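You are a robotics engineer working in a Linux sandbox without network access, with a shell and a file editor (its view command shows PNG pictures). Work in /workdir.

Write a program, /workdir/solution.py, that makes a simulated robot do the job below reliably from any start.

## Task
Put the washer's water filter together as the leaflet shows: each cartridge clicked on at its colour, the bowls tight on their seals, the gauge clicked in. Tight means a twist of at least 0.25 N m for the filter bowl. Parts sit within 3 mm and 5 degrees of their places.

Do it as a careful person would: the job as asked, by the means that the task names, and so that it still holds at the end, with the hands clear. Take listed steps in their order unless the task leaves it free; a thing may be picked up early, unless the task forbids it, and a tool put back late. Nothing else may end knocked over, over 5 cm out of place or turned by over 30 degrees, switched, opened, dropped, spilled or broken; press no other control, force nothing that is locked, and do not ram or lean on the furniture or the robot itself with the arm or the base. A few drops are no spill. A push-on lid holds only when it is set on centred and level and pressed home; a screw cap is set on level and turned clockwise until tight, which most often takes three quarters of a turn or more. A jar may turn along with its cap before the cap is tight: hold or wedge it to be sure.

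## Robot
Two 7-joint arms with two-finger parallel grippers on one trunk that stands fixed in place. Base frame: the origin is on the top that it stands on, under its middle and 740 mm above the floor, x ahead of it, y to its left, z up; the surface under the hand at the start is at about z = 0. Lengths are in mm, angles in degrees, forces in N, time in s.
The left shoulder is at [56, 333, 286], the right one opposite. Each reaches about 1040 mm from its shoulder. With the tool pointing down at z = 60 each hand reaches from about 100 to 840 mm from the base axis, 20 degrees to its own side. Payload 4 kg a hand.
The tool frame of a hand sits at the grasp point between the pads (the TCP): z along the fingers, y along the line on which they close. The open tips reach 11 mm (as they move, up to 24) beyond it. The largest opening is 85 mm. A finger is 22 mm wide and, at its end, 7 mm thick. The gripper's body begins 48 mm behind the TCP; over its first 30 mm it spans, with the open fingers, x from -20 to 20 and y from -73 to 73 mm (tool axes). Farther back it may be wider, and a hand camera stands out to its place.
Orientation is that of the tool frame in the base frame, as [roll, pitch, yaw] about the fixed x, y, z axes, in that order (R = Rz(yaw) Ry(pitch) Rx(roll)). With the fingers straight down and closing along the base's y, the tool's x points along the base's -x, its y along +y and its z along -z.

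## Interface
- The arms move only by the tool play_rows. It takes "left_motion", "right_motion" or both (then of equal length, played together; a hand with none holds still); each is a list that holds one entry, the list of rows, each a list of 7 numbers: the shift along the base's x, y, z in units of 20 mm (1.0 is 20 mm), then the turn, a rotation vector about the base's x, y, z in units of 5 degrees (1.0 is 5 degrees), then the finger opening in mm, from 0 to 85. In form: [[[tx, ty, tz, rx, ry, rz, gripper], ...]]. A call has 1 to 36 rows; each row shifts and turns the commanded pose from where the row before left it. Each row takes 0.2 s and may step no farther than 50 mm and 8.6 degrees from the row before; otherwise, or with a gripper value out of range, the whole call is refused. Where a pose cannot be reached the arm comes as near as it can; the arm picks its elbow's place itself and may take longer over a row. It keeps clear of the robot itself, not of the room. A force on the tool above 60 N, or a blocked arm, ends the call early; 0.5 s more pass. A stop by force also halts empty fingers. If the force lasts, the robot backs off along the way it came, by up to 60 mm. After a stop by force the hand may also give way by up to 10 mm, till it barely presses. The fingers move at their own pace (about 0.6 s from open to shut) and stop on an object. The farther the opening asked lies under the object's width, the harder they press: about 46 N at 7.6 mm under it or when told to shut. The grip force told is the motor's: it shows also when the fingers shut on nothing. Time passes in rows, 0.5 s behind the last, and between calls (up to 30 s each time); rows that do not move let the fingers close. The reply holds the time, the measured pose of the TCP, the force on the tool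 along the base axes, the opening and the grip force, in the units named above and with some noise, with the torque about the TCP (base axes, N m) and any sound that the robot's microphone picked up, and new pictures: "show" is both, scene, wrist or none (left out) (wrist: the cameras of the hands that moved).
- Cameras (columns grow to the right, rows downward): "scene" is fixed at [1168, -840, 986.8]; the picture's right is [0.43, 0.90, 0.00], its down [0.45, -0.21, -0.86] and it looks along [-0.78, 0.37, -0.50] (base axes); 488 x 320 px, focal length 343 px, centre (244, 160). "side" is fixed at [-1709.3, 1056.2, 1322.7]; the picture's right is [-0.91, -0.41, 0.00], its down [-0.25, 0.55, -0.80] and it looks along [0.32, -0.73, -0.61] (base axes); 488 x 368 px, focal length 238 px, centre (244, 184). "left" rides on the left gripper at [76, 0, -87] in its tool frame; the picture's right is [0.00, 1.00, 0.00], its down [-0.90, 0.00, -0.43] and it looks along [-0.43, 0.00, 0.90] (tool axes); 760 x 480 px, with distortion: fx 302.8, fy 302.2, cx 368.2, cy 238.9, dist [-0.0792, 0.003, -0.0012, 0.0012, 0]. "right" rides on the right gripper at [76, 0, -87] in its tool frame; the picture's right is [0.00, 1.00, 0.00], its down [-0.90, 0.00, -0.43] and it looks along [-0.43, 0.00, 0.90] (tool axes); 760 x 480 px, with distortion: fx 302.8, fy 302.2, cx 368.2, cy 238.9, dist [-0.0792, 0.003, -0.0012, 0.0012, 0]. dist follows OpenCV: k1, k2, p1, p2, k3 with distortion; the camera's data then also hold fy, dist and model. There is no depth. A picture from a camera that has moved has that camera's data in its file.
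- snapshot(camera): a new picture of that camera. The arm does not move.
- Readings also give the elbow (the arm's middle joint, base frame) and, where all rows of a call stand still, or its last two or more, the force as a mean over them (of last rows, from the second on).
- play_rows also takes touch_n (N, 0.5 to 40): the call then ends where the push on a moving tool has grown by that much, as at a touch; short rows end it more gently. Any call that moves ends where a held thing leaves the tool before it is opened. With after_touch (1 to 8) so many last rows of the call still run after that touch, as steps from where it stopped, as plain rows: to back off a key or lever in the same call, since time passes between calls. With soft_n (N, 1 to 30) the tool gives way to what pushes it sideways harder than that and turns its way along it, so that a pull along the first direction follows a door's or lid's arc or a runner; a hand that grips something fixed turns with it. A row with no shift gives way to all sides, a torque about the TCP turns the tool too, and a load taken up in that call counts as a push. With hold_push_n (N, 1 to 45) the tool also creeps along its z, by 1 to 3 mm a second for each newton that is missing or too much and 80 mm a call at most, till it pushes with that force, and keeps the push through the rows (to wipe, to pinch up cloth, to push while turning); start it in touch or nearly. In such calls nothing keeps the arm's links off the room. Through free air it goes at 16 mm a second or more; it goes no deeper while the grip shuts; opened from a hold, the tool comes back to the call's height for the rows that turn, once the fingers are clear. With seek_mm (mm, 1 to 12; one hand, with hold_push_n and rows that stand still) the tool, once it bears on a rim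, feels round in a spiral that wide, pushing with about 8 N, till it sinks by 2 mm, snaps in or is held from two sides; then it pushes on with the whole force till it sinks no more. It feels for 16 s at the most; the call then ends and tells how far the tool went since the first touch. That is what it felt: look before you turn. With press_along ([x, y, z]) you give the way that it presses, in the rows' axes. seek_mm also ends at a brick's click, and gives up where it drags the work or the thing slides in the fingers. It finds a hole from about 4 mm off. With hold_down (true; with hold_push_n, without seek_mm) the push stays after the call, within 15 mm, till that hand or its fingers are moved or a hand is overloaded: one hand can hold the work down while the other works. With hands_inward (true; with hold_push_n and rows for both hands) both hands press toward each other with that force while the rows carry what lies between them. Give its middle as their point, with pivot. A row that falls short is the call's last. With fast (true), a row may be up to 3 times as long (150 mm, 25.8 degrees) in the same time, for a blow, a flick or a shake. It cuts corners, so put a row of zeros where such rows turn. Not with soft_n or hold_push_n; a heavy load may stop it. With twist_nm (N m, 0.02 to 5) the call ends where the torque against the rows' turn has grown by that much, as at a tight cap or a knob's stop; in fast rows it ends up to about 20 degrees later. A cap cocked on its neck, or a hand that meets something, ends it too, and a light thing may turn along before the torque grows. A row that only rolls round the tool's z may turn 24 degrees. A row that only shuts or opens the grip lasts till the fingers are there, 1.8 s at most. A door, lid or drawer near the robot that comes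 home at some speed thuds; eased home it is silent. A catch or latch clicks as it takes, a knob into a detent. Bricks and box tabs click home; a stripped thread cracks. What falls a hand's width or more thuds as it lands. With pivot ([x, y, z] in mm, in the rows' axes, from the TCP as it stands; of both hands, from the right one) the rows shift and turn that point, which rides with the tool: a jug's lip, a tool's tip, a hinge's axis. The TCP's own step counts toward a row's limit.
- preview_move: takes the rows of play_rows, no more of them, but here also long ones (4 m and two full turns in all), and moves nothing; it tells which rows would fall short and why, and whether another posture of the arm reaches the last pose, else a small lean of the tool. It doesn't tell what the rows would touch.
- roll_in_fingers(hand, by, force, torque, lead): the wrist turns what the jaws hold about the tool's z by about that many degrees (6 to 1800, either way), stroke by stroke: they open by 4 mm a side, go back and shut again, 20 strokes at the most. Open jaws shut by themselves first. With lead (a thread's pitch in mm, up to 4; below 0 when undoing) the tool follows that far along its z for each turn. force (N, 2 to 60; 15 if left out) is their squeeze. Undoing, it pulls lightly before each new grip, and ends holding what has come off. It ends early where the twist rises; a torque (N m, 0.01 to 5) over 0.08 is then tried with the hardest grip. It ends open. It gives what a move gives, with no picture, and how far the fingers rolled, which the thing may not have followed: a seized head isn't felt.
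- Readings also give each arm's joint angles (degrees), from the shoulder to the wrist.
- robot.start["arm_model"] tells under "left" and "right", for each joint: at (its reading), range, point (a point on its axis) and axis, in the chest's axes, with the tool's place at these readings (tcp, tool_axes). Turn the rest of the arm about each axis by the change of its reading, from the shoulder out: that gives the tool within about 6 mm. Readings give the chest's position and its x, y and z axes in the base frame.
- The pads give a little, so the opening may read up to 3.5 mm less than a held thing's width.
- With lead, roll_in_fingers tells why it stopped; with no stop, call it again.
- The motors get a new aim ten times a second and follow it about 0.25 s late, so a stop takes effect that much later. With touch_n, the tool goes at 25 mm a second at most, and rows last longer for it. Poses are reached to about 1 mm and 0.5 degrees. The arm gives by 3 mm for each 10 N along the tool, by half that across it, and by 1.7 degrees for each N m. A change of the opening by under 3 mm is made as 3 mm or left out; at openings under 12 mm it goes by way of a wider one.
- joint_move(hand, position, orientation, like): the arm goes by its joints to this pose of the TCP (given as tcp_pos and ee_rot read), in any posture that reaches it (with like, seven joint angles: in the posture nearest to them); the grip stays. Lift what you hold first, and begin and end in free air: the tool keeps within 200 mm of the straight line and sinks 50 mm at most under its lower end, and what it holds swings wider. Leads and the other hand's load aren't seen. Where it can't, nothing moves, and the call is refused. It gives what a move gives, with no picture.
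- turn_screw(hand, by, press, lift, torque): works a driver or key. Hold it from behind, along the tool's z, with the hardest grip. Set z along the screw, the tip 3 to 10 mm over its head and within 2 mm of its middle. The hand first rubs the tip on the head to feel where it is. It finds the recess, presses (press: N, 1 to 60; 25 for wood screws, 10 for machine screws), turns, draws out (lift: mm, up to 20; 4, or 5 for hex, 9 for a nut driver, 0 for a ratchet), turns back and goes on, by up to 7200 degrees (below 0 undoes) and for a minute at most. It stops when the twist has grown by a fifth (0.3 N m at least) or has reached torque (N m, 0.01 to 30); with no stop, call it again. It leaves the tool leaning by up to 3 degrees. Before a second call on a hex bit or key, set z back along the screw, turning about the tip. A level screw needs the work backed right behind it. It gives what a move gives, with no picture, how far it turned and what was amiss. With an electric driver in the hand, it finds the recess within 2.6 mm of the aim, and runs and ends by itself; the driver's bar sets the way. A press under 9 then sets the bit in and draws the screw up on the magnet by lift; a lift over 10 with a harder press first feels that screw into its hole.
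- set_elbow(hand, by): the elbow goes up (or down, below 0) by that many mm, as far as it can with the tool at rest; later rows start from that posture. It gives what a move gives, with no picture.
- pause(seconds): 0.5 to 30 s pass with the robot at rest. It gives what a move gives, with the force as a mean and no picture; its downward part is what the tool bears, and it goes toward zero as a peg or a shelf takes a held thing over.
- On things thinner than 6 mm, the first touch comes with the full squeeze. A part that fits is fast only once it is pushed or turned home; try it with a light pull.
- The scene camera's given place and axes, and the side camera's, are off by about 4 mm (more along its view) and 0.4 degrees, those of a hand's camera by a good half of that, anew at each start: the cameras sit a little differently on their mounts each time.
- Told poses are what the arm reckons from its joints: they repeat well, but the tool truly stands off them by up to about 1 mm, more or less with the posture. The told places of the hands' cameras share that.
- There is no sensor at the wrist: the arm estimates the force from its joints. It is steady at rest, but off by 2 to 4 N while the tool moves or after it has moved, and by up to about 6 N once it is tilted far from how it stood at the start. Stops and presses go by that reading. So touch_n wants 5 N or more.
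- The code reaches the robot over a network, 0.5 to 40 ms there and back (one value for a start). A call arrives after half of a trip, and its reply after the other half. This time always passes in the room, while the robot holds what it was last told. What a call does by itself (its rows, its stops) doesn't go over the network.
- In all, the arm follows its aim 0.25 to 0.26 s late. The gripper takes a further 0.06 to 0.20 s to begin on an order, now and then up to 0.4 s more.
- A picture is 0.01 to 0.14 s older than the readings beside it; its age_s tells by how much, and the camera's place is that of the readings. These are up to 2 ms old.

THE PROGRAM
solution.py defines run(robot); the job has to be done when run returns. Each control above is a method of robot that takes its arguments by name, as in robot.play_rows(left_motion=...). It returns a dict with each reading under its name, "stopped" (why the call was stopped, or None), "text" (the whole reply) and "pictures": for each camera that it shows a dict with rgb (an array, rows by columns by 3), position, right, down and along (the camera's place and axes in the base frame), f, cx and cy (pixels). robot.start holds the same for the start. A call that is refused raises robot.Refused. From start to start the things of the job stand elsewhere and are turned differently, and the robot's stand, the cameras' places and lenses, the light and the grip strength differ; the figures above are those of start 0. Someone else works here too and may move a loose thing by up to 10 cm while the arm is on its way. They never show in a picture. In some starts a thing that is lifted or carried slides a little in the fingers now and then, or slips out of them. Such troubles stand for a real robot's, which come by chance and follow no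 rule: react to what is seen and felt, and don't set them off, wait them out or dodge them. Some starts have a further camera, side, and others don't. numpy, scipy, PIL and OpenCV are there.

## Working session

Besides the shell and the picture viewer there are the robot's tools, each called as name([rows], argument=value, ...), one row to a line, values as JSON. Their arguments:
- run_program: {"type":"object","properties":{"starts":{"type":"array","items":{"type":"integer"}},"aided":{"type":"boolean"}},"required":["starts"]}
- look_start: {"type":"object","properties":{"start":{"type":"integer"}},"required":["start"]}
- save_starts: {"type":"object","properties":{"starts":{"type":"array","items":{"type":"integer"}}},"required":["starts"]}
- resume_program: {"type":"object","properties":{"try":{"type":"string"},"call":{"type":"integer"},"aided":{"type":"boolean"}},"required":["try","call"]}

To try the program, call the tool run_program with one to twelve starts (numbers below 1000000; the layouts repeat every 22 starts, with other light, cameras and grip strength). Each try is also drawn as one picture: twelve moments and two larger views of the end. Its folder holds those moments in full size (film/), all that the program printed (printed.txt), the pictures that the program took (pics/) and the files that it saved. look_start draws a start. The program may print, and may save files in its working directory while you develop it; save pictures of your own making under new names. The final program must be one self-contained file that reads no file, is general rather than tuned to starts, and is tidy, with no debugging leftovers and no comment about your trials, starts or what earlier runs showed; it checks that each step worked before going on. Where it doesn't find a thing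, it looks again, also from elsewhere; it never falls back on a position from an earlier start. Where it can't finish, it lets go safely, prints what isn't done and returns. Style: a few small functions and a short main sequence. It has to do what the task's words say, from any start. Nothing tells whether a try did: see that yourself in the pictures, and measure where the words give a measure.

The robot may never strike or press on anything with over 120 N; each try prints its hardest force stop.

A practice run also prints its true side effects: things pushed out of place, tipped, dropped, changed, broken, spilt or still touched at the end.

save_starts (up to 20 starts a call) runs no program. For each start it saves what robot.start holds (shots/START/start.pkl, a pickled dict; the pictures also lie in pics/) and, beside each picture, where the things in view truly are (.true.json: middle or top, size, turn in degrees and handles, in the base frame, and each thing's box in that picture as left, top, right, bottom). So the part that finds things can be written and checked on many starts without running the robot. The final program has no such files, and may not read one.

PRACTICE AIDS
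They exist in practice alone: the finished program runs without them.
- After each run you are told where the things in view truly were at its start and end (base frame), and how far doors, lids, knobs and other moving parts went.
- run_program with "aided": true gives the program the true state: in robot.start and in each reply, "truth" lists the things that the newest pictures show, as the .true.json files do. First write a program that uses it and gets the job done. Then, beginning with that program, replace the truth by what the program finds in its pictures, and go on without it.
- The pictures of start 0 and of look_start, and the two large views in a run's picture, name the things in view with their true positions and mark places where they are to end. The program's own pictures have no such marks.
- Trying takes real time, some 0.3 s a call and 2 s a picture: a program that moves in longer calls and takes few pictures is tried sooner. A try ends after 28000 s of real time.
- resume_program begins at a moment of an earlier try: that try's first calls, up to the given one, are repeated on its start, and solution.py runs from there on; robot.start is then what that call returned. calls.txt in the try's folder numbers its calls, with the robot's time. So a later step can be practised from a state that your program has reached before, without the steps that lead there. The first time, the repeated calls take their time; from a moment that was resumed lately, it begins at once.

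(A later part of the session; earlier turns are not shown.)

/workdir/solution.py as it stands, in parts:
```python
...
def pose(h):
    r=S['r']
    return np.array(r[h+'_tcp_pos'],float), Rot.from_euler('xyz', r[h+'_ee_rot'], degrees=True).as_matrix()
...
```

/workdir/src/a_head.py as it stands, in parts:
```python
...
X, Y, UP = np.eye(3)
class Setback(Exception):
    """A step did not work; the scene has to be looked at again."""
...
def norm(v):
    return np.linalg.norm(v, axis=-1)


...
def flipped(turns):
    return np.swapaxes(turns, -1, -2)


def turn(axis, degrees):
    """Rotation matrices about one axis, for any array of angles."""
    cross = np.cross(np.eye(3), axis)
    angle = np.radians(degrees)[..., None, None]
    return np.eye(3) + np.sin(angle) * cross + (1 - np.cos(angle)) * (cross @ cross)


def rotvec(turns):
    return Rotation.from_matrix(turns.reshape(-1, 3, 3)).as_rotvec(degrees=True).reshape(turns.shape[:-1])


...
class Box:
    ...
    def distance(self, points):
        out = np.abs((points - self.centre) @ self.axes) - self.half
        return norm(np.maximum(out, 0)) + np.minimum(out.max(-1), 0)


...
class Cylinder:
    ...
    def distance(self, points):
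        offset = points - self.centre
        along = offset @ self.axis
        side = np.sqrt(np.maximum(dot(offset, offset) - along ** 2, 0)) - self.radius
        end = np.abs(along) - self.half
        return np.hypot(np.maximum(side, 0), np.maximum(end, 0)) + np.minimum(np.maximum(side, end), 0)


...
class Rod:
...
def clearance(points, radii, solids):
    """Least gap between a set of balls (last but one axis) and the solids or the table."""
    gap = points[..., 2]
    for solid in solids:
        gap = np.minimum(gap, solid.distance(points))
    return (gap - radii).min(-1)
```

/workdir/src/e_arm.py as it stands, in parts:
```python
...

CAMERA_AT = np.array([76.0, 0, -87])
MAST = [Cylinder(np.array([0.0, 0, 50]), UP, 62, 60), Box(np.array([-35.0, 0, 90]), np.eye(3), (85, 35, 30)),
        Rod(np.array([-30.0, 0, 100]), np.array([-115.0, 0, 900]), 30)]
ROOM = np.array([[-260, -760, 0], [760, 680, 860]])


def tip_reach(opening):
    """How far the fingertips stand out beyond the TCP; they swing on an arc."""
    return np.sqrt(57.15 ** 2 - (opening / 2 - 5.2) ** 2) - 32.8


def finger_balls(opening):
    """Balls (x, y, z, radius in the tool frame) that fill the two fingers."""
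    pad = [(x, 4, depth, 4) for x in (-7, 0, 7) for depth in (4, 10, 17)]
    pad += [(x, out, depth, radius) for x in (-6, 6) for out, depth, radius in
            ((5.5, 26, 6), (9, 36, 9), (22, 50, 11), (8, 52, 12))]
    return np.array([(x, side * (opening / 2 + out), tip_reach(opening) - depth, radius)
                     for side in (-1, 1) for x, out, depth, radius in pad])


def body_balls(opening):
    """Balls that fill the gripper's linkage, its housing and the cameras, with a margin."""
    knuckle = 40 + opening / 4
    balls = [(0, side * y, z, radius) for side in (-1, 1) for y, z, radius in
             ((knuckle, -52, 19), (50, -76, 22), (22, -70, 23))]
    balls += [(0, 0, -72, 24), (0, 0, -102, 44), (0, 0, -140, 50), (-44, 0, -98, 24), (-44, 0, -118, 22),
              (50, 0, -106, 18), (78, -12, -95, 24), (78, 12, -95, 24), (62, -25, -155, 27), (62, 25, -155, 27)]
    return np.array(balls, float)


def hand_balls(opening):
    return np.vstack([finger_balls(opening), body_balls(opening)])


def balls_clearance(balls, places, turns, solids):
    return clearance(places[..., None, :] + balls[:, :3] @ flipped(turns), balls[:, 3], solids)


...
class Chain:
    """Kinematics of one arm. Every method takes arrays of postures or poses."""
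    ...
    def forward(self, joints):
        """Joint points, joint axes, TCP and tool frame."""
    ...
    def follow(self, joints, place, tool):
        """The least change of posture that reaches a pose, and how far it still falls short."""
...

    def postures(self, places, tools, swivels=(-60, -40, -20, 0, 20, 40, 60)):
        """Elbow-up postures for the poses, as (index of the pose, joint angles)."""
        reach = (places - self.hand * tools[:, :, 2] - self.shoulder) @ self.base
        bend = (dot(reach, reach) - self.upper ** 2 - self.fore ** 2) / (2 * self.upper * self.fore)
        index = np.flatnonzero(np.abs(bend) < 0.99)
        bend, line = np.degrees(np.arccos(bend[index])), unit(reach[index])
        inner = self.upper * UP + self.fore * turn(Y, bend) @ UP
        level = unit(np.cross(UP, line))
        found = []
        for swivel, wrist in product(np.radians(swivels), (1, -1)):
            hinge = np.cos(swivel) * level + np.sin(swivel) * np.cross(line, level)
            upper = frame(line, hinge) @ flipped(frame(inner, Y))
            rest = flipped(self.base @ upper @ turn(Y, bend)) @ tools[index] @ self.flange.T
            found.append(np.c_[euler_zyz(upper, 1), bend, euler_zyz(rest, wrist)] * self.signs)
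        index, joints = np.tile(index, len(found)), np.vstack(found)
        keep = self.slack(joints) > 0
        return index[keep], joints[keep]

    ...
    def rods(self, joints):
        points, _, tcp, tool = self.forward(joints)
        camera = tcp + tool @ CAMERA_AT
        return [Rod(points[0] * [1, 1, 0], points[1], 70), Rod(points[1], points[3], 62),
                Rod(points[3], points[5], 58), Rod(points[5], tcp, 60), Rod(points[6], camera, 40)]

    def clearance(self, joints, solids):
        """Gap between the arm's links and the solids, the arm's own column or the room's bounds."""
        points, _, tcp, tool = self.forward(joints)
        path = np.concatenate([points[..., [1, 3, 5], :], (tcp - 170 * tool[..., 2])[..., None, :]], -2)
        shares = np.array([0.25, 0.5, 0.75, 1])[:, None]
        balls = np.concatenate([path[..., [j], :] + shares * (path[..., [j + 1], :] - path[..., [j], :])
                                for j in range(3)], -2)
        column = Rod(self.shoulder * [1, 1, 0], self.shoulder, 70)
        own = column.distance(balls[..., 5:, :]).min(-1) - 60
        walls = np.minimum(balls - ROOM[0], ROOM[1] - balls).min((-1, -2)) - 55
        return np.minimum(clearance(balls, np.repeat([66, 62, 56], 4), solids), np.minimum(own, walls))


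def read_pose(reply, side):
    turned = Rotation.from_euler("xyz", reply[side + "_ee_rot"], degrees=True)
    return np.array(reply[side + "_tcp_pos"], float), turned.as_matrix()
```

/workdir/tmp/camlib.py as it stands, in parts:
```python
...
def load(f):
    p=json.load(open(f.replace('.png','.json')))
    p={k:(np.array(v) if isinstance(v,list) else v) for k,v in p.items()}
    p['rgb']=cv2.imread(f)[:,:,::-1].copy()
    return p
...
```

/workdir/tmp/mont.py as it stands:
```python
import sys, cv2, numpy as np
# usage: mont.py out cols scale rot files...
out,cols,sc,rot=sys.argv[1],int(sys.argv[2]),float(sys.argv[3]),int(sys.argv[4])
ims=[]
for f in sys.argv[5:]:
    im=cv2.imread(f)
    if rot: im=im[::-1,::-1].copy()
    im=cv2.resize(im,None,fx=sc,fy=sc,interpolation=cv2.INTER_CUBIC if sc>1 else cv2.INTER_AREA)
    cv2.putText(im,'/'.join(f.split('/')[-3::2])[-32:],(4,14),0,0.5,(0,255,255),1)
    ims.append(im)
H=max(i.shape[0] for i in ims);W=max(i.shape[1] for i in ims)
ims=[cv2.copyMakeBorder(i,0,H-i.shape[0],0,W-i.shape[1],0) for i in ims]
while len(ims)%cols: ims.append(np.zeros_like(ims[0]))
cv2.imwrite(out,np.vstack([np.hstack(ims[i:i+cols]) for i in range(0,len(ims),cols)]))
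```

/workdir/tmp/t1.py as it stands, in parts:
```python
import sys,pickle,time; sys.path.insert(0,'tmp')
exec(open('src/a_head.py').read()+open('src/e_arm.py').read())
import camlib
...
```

View /workdir/tmp/a.png

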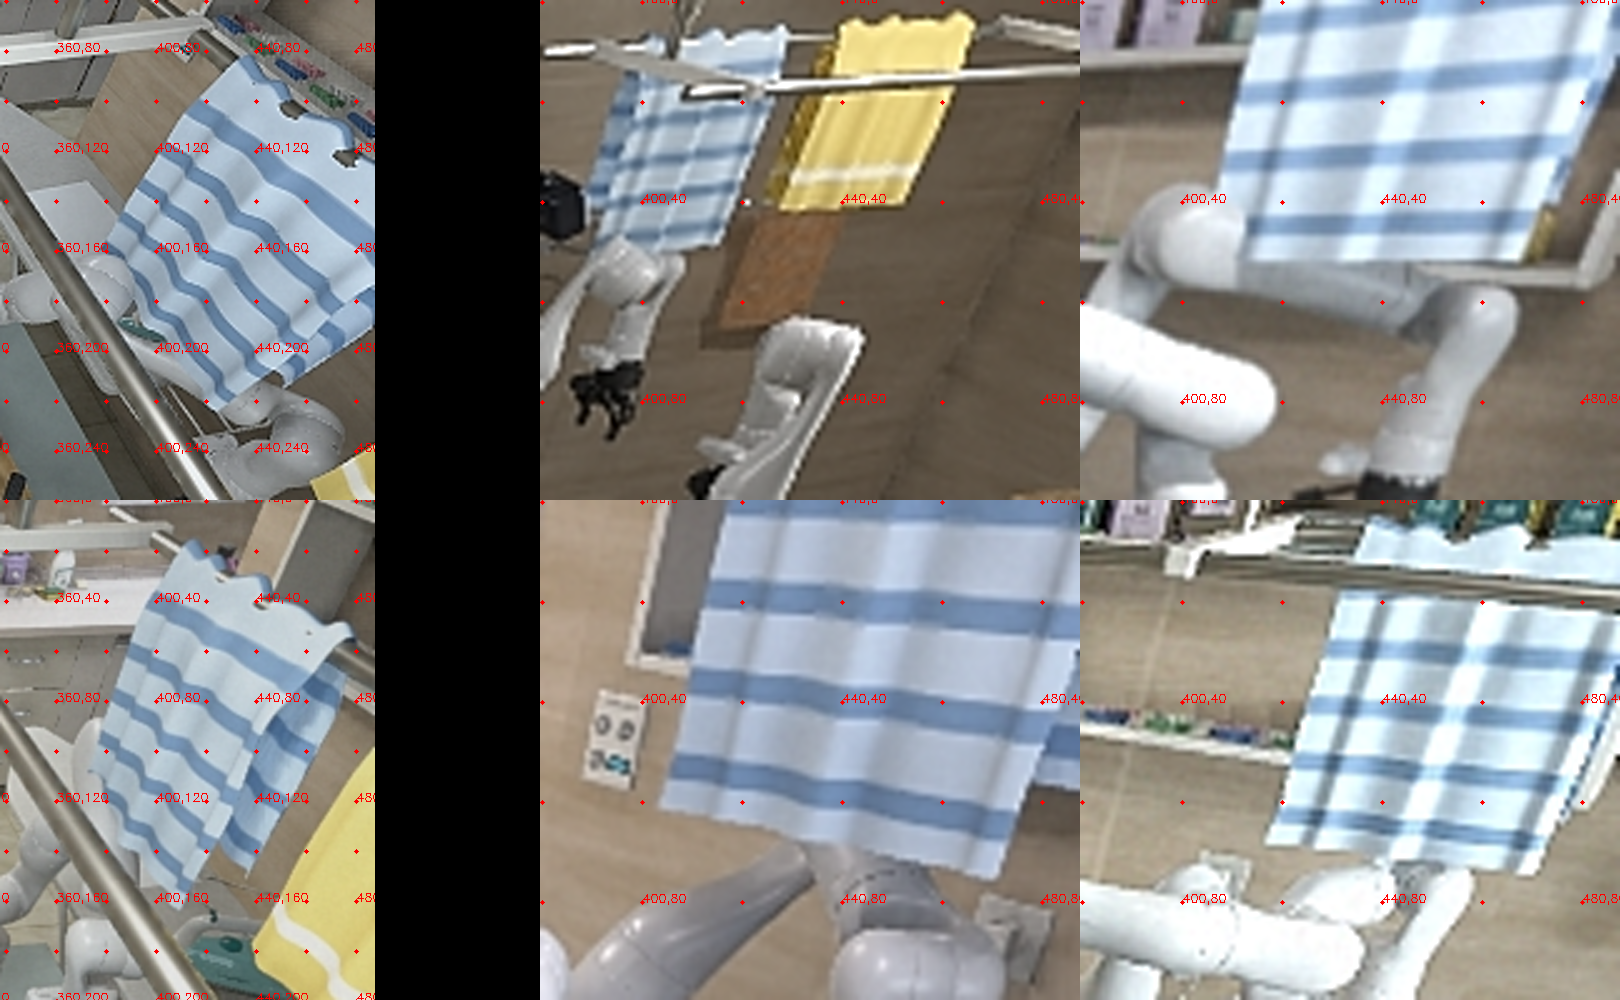

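```bash
cd /workdir && cat > tmp/t2.py <<'E'
import pickle,numpy as np
np.set_printoptions(precision=0,suppress=True)
def ray(i,c,u):
    p=pickle.load(open(f'shots/{i}/start.pkl','rb'))['pictures'][c]
    d=np.array([(u[0]-p['cx'])/p['f'],(u[1]-p['cy'])/p['f'],1])@np.array([p['right'],p['down'],p['along']]); return np.array(p['position']),d/np.linalg.norm(d)
def tri(rs):
    A=sum(np.eye(3)-np.outer(d,d) for o,d in rs); b=sum((np.eye(3)-np.outer(d,d))@o for o,d in rs); x=np.linalg.solve(A,b); return x,[round(np.linalg.norm(np.cross(x-o,d))) for o,d in rs]
print(tri([ray(3,'scene',(424,224)),ray(3,'side',(415,48))]))
print(tri([ray(3,'scene',(379,160)),ray(3,'side',(389,51))]))
F,_=tri([ray(3,'scene',(424,224)),ray(3,'side',(415,48))])
for i,u in ((8,(468,52)),(7,(410,164)),(0,(471,75)),(2,(470,75))):
    o,d=ray(i,'scene',u); print(i,o+d*(F[0]-o[0])/d[0], o+d*(F[2]-o[2])/d[2])
E
python3 tmp/t2.py
```

```text
(array([499., 332., 662.]), [8, 8])
(array([235., 337., 657.]), [3, 3])
8 [499. 401. 670.] [481. 535. 662.]
7 [499. 320. 671.] [489. 328. 662.]
0 [499. 274. 672.] [476. 311. 662.]
2 [499. 118. 712.] [486. 321. 662.]
```

```bash
cd /workdir
python3 - <<'E'
s=open('src/e_arm.py').read()
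a=s.index('CAMERA_AT'); b=s.index('def balls_clearance')
s=s[:a]+'''CAMERA_AT = np.array([76.0, 0, -87])
MAST = [Cylinder(np.array([0.0, 0, 50]), UP, 62, 60), Box(np.array([-30.0, 0, 90]), np.eye(3), (90, 35, 30)),
        Rod(np.array([-30.0, 0, 100]), np.array([-115.0, 0, 900]), 30)]
DRYING_RACK = Box(np.array([720.0, 360, 900]), np.eye(3), (500, 150, 245))
ROOM = np.array([[-260, -760, 0], [760, 680, 860]])


def tip_reach(opening):
    """How far the fingertips stand out beyond the TCP; they swing on an arc."""
    return np.sqrt(57.15 ** 2 - (opening / 2 - 5.2) ** 2) - 32.8


def finger_balls(opening):
    """Balls (x, y, z, radius in the tool frame) that fill the two fingers."""
    balls = [(x, 4, 4, 4) for x in (-7, 0, 7)]
    balls += [(x, out, depth, radius) for x in (-5, 5) for out, depth, radius in
              ((6, 11, 6), (7, 19, 7), (7, 28, 7), (9, 37, 9), (21, 47, 12), (8, 52, 12))]
    return np.array([(x, side * (opening / 2 + out), tip_reach(opening) - depth, radius)
                     for side in (-1, 1) for x, out, depth, radius in balls])


def body_balls(opening):
    """Balls that fill the gripper's linkage, its housing and its camera, with a margin."""
    balls = [(0, side * y, z, radius) for side in (-1, 1) for y, z, radius in
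             ((34 + opening / 3, -50, 19), (52, -72, 21), (50, -90, 22), (22, -70, 23))]
    balls += [(0, 0, -72, 24), (0, 0, -102, 44), (0, 0, -140, 50), (-40, 0, -94, 22), (-40, 0, -114, 22),
              (50, 0, -106, 18), (78, -12, -94, 24), (78, 12, -94, 24), (62, -25, -155, 27), (62, 25, -155, 27)]
    return np.array(balls, float)


def hand_balls(opening):
    return np.vstack([finger_balls(opening), body_balls(opening)])


'''+s[b:]
s=s.replace("swivels=(-60, -40, -20, 0, 20, 40, 60)","swivels=range(-80, 81, 20)")
a=s.index('    def clearance(self, joints, solids)'); b=s.index('def read_pose')
s=s[:a]+'''    def clearance(self, joints, solids, balls):
        """Least gap that the links, and the balls that ride on the tool, keep to the solids and the room."""
        points, _, tcp, tool = self.forward(joints)
        path = np.concatenate([points[..., [1, 3, 5], :], (tcp - 170 * tool[..., 2])[..., None, :]], -2)
        shares = np.linspace(0.2, 1, 5)[:, None]
        links = np.concatenate([path[..., [j], :] + shares * (path[..., [j + 1], :] - path[..., [j], :])
                                for j in range(3)], -2)
        centres = np.concatenate([links, tcp[..., None, :] + balls[:, :3] @ flipped(tool)], -2)
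        radii = np.r_[np.repeat([62, 56, 50], 5), balls[:, 3]]
        column = Rod(self.shoulder * [1, 1, 0], self.shoulder, 60)
        own = (column.distance(centres) - radii)[..., 6:].min(-1)
        walls = (np.minimum(centres - ROOM[0], ROOM[1] - centres).min(-1) - radii).min(-1)
        return np.minimum(clearance(centres, radii, solids), np.minimum(own, walls))


'''+s[b:]
open('src/e_arm.py','w').write(s)
E
cat > src/f_motion.py <<'E'


# ---------------------------------------------------------------- moving an arm

def find_route(start, goal, is_free, rng):
    """Postures that lead from start to goal; ever wider detours are tried."""
    if is_free(start, goal):
        return [goal]
    trees = [[start]], [[goal]]
    for spread in np.linspace(8, 60, 500):
        via = start + rng.random() * (goal - start) + spread * rng.normal(size=7) * [1, 0.6, 1, 0.6, 1, 0.7, 1]
        if not is_free(via, via):
            continue
        links = []
        for tree in trees:
            paths = [tree[0]] + sorted(tree[1:], key=lambda path: norm(path[-1] - via))[:2]
            links.append(next((path + [via] for path in paths if is_free(path[-1], via)), None))
            if links[-1]:
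                tree.append(links[-1])
        if all(links):
            return links[0][1:] + links[1][-2::-1]
    raise Setback("no free way for the arm")


class Arm:
    """One arm with its gripper and its camera."""

    def __init__(self, robot, side):
        self.robot, self.side, self.chain = robot, side, Chain(robot.start, side)
        self.rng = np.random.default_rng(0)
        self.opening = 85
        self.read(robot.start)

    def read(self, reply):
        self.place, self.tool = read_pose(reply, self.side)
        self.joints, self.width, self.force, self.torque = (
            np.array(reply[f"{self.side}_{name}"]) for name in ("joint angles", "width", "contact_force", "ft_torque"))
        self.stopped, self.text = reply.get("stopped"), reply.get("text", "")

    def call(self, control, **arguments):
        try:
            self.read(control(**arguments))
        except self.robot.Refused as refusal:
            raise Setback(f"refused: {refusal}") from None

    def play(self, shift, swing, count, **options):
        """Shift and turn the tool in so many equal rows."""
        row = [float(value) for value in (*shift / count / 20, *swing / count / 5, self.opening)]
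        self.call(self.robot.play_rows, **{self.side + "_motion": [[row] * count]}, **options)

    def stay(self, count=2, **options):
        self.play(np.zeros(3), np.zeros(3), count, **options)

    def grip(self, opening):
        self.opening = opening
        self.stay()

    def move(self, place, tool=None, step=25, **options):
        """Go straight to a pose."""
        shift, swing = place - self.place, np.zeros(3) if tool is None else rotvec(tool @ self.tool.T)
        self.play(shift, swing, int(np.clip(np.ceil(max(norm(shift) / step, norm(swing) / 8)), 1, 36)), **options)

    def settle(self, place, tool, within=0.7):
        """Go straight to a pose through free air and take out what the arm misses it by."""
        for _ in range(3):
            self.move(place, tool)
            if self.stopped:
                raise Setback(self.stopped)
            if norm(place - self.place) < within:
                return

    def travel(self, goal, solids, balls):
        """Go to a posture by way of the joints, keeping the links and the balls clear of the solids."""
        ends = np.array([self.joints, goal])
        gaps = np.minimum(self.chain.clearance(ends, solids, balls) - 3, 20)
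        slack = min(self.chain.slack(ends).min(), 3)

        def is_free(first, last):
            joints = np.linspace(first, last, int(np.abs(last - first).max() / 3) + 1)
            away = np.abs(joints[:, None] - ends).max(-1)
            wanted = np.minimum((gaps + np.maximum(away - 10, 0)).min(-1), 20)
            return self.chain.slack(joints).min() >= slack and (self.chain.clearance(joints, solids, balls) > wanted).all()

        for via in find_route(self.joints, goal, is_free, self.rng):
            for joints in np.linspace(self.joints, via, int(np.abs(via - self.joints)[:6].max() / 45) + 2)[1:]:
                place, tool = self.chain.forward(joints)[2:]
                self.call(self.robot.joint_move, hand=self.side, position=place.tolist(), like=joints.tolist(),
                          orientation=Rotation.from_matrix(tool).as_euler("xyz", degrees=True).tolist())
                if self.stopped:
                    raise Setback(self.stopped)
E
cat > exp/collect.py <<'E'


import pickle, time
np.set_printoptions(precision=1, suppress=True, linewidth=200)
DOWN = np.diag([-1.0, 1.0, -1.0])
def reach(arm, place, tool, solids):
    _, js = arm.chain.postures(np.array([place], float), tool[None])
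    b = hand_balls(85)
    sc = np.minimum(arm.chain.clearance(js, solids, b), 25) * 4 + np.minimum(arm.chain.slack(js), 15) * 2 - norm((js - arm.joints) * [1,1,1,1,.7,.7,.4]) / 3
    goal = arm.chain.follow(js[sc.argmax()], np.array(place, float), tool)[0]
    t = time.time(); arm.travel(goal, solids, b)
    print(arm.side, place, 'gap', arm.chain.clearance(goal, solids, b).round(), 'dq', arm.joints - goal, 'dp', arm.place - place, 'q', arm.joints, round(time.time() - t, 1), arm.text.split('\n')[0][:80])
def run(robot):
    L, R = Arm(robot, 'left'), Arm(robot, 'right')
    fixed = MAST + [DRYING_RACK, Box(np.array([300., 0, 50]), np.eye(3), (300, 700, 80)), Box(np.array([630., 0, 130]), np.eye(3), (100, 700, 140))]
    out = [robot.start]
    reach(R, (330, -480, 260), DOWN, fixed + L.chain.rods(L.joints))
    for arm, other, views in ((L, R, [(300, 400, 0), (290, 230, 0), (250, 50, 0), (330, 50, 180), (350, 230, 180), (350, 400, 180)]),
                              (R, L, [(290, -480, 0), (280, -300, 0), (250, -110, 0), (330, -110, 180), (350, -300, 180), (350, -480, 180)])):
        for x, y, yaw in views:
            reach(arm, (x, y, 250), turn(UP, yaw) @ DOWN, fixed + other.chain.rods(other.joints))
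            out.append(robot.snapshot(camera=arm.side))
        if arm is L: reach(L, (330, 520, 230), DOWN, fixed + other.chain.rods(other.joints))
    for o in out[:1]: o['pictures'] = {k: v for k, v in o['pictures'].items() if k in ('left', 'right')}
    pickle.dump(out, open('survey.pkl', 'wb'))
E
cat src/a_head.py src/e_arm.py src/f_motion.py exp/collect.py > solution.py
```

```text
(no output)
```

run_program(starts=[3], aided=true)

```text
start 3: the program ran to its end; ended at 99 s after 33 calls; force stops 0; side effects: none; picture: runs/011_start3/film.png
truly, at the start (base frame, mm): filter head middle [269.0, -25.0, 30.0], turned -13.0 degrees; seal ring middle [257.0, 332.0, 19.0], turned -86.0 degrees; seal ring middle [262.0, 260.0, 19.0], turned -86.0 degrees; seal ring middle [268.0, 188.0, 19.0], turned -86.0 degrees; sediment cartridge middle [352.0, 267.0, 47.0], turned -86.0 degrees; filter bowl middle [368.0, -272.0, 53.0], turned -105.0 degrees; carbon cartridge middle [375.0, 330.0, 24.0], turned 49.0 degrees; filter bowl middle [343.0, -397.0, 35.0], turned -176.0 degrees; resin cartridge middle [373.0, 136.0, 21.0], turned -158.0 degrees; filter bowl middle [255.0, -344.0, 53.0], turned -105.0 degrees; pressure gauge middle [196.0, -313.0, 17.0], turned 78.0 degrees; filter leaflet middle [554.0, 33.0, 133.0], turned -93.0 degrees; bowl board middle [311.0, -308.0, 11.0], turned -105.0 degrees; seal board middle [307.0, 264.0, 9.0], turned -86.0 degrees
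truly, at the end (base frame, mm): filter head middle [269.0, -25.0, 30.0], turned -13.0 degrees; seal ring middle [257.0, 332.0, 19.0], turned -86.0 degrees; seal ring middle [262.0, 260.0, 19.0], turned -86.0 degrees; seal ring middle [268.0, 188.0, 19.0], turned -86.0 degrees; sediment cartridge middle [352.0, 267.0, 47.0], turned -86.0 degrees; filter bowl middle [368.0, -272.0, 53.0], turned -105.0 degrees; carbon cartridge middle [375.0, 330.0, 24.0], turned 49.0 degrees; filter bowl middle [343.0, -397.0, 35.0], turned -176.0 degrees; resin cartridge middle [373.0, 136.0, 21.0], turned -158.0 degrees; filter bowl middle [255.0, -344.0, 53.0], turned -105.0 degrees; pressure gauge middle [196.0, -313.0, 17.0], turned 78.0 degrees; blue shorts middle [539.0, -399.0, 33.0], its own corners (two of the hem, then the upper outer ends) [[493.0, -389.0, 1.0], [502.0, -519.0, 1.0], [607.0, -517.0, 6.0], [632.0, -369.0, 2.0]], the middle of its top edge [559.0, -475.0, 1.0], 18% lying open; bowl board middle [311.0, -308.0, 11.0], turned -105.0 degrees; iron heat dial middle [145.0, 784.0, 218.0], turned to 0.0 degrees (shut 0.0, open 270.0); iron middle [140.0, 770.0, 215.0], turned 70.0 degrees; seal board middle [307.0, 264.0, 9.0], turned -86.0 degrees
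truly, parts that move: iron heat dial turns from 0 (shut) to 270 (open) degrees: 0 at the start, 0 to 0 on the way, 0 at the end
right (330, -480, 260) gap 92.0 dq [ 9.2 -0.3  9.8  0.4 -0.8 -0.2  1.1] dp [ 0.1  0.1 -0.2] q [ -20.     3.2    9.9  112.6   -0.7   64.1 -149.7] 12.1 time_s: 15.8
left (300, 400, 250) gap 40.0 dq [ 0.2  0.  -0.  -0.1  0.1 -0.  -0.4] dp [ 0.2 -0.8  0.3] q [ 49.1  52.6 128.3 122.9 -38.6  94.7 -90.6] 4.0 time_s: 20.6
left (290, 230, 250) gap 40.0 dq [-0.9  1.   0.4 -0.2 -0.3  1.   0.9] dp [ 0.5  0.1 -0.3] q [  87.6   53.6  128.6  122.7  -39.1   95.8 -129.1] 2.1 time_s: 23.3
left (250, 50, 250) gap 59.0 dq [-5.4 -2.3 -8.3 -0.1  3.2 -0.9 -4.1] dp [-0.3  0.1 -0.3] q [107.5  11.7  61.8 110.6 -11.3  64.3 138.8] 11.5 time_s: 38.1
left (330, 50, 250) gap 74.0 dq [-0.8 -1.2 -2.2 -0.2  1.3 -0.7 -1.5] dp [-0.3 -0.3 -0.2] q [ 98.8  29.2  78.8 102.3 -29.9  74.  -12.4] 6.1 time_s: 46.5
left (350, 230, 250) gap 34.0 dq [ 0.9 -2.  -1.4  0.   1.2 -1.8 -2.3] dp [-0.2 -0.1 -0.5] q [ 86.6  39.3 109.5 115.5 -37.1  81.9  34. ] 2.4 time_s: 49.6
left (350, 400, 250) gap 40.0 dq [ 1.8 -3.3 -2.3  0.   1.3 -3.4 -3.1] dp [-0.1  0.6 -0.3] q [ 48.5  50.9 119.  116.6 -42.9  93.2  80. ] 2.4 time_s: 52.6
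left (330, 520, 230) gap 60.0 dq [ 0.5 -1.3 -1.1 -0.1  0.6 -1.4 -1. ] dp [-0.3  0.  -0.2] q [ 22.   55.3 114.4 114.3 -48.6  94.4 -78.2] 6.7 time_s: 61.3
right (290, -480, 250) gap 104.0 dq [-3.1  2.7 -0.6  0.  -2.7  1.   3.4] dp [ 0.   0.2 -0.4] q [  56.4   15.8  108.   120.   -16.4   65.9 -121.2] 5.1 time_s: 67.7
right (280, -300, 250) gap 71.0 dq [-1.9  2.1  0.8  0.1 -1.   1.7  2.8] dp [0.  0.2 0.2] q [  85.9   42.2  129.1  126.5  -31.6   84.  -124.7] 1.6 time_s: 69.7
right (250, -110, 250) gap 101.0 dq [ 1.3 -2.9 -1.8  0.   3.3 -1.  -4.7] dp [-0.1  0.1 -0.2] q [134.3   8.6  95.8 117.8  -9.3  63.4 145.6] 10.8 time_s: 84.8
right (330, -110, 250) gap 81.0 dq [-0.2 -1.2 -1.6 -0.1  1.4 -0.8 -1.8] dp [ 0.3 -0.2  0.1] q [101.4  27.1  88.6 109.1 -28.4  72.4  -3.7] 6.5 time_s: 93.0
right (350, -300, 250) gap 101.0 dq [ 0.5 -0.8 -0.1  0.1  0.7 -0.4 -1. ] dp [-0.3 -0.4 -0.4] q [ 89.8  10.6  97.  117.8 -11.9  63.9  12.5] 1.4 time_s: 94.8
right (350, -480, 250) gap 102.0 dq [ 0.1 -2.7 -2.6 -0.   2.4 -1.6 -3.1] dp [0.2 0.  0.2] q [ 40.2  24.9  93.2 112.5 -26.5  71.2  62.6] 3.1 time_s: 98.7
```

```bash
cd /workdir; ls -la runs/011_start3; python3 tmp/mont.py tmp/a.png 3 0.7 1 $(ls runs/011_start3/pics/*_left.png runs/011_start3/pics/*_right.png | grep -v 000_)
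```

```text
total 16676
drwxr-xr-x  4 agent agent     4096 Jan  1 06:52 .
drwxr-xr-x 12 agent agent     4096 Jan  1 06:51 ..
-rw-r--r--  1 agent agent      659 Jan  1  1970 calls.txt
drwxr-xr-x  2 agent agent     4096 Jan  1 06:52 film
-rw-r--r--  1 agent agent  1664739 Jan  1  1970 film.png
drwxr-xr-x  2 agent agent     4096 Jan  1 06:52 pics
-rw-r--r--  1 agent agent     2183 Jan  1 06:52 printed.txt
-rw-r--r--  1 agent agent    16216 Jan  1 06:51 solution.py
-rw-r--r--  1 agent agent 15365424 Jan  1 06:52 survey.pkl
```

View /workdir/tmp/a.png

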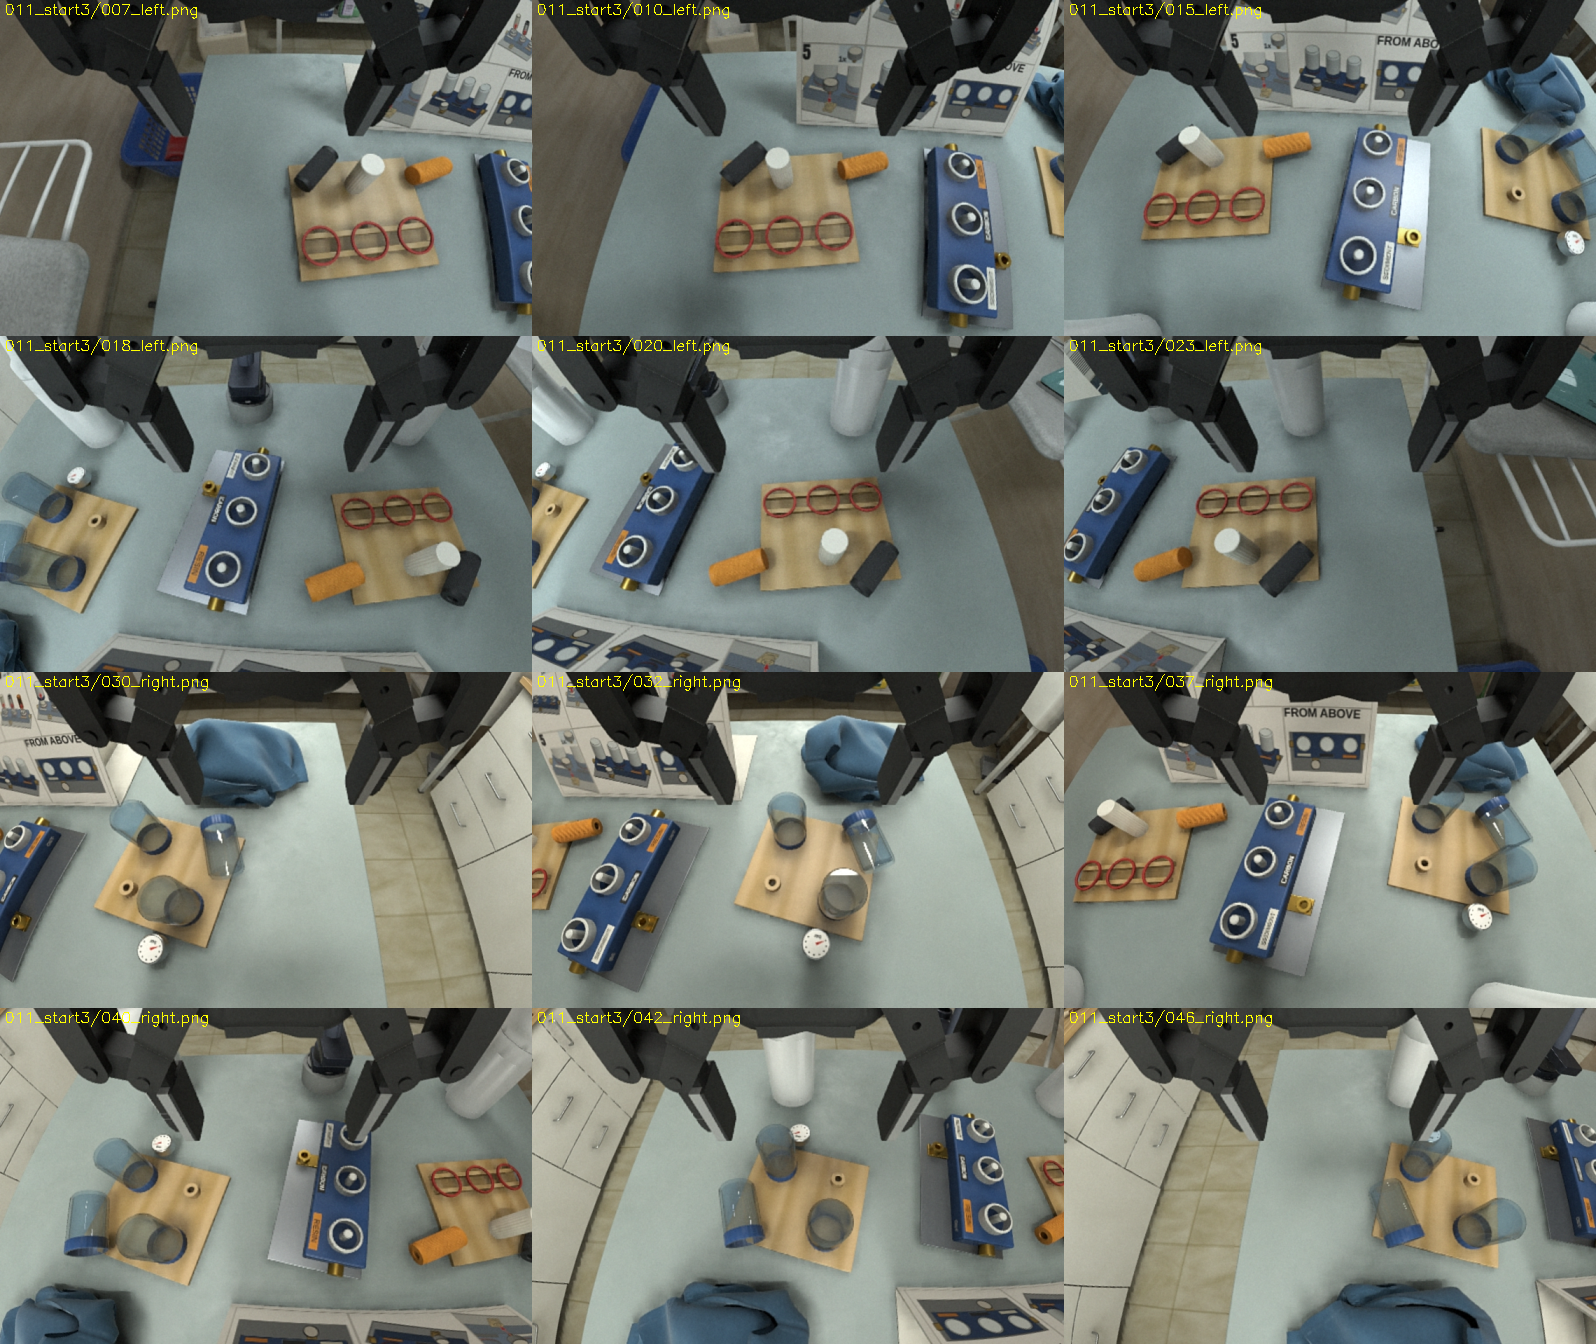

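```bash
cd /workdir && df -h . | tail -1; python3 - <<'E'
s=open('exp/collect.py').read()
s=s.replace("    print(arm.side, place, 'gap'","    0 and print(arm.side, place, 'gap'")
open('exp/collect.py','w').write(s)
E
cat src/a_head.py src/e_arm.py src/f_motion.py exp/collect.py > solution.py
```

```text
/dev/vda        252G  1.6G   80G   2% /
```

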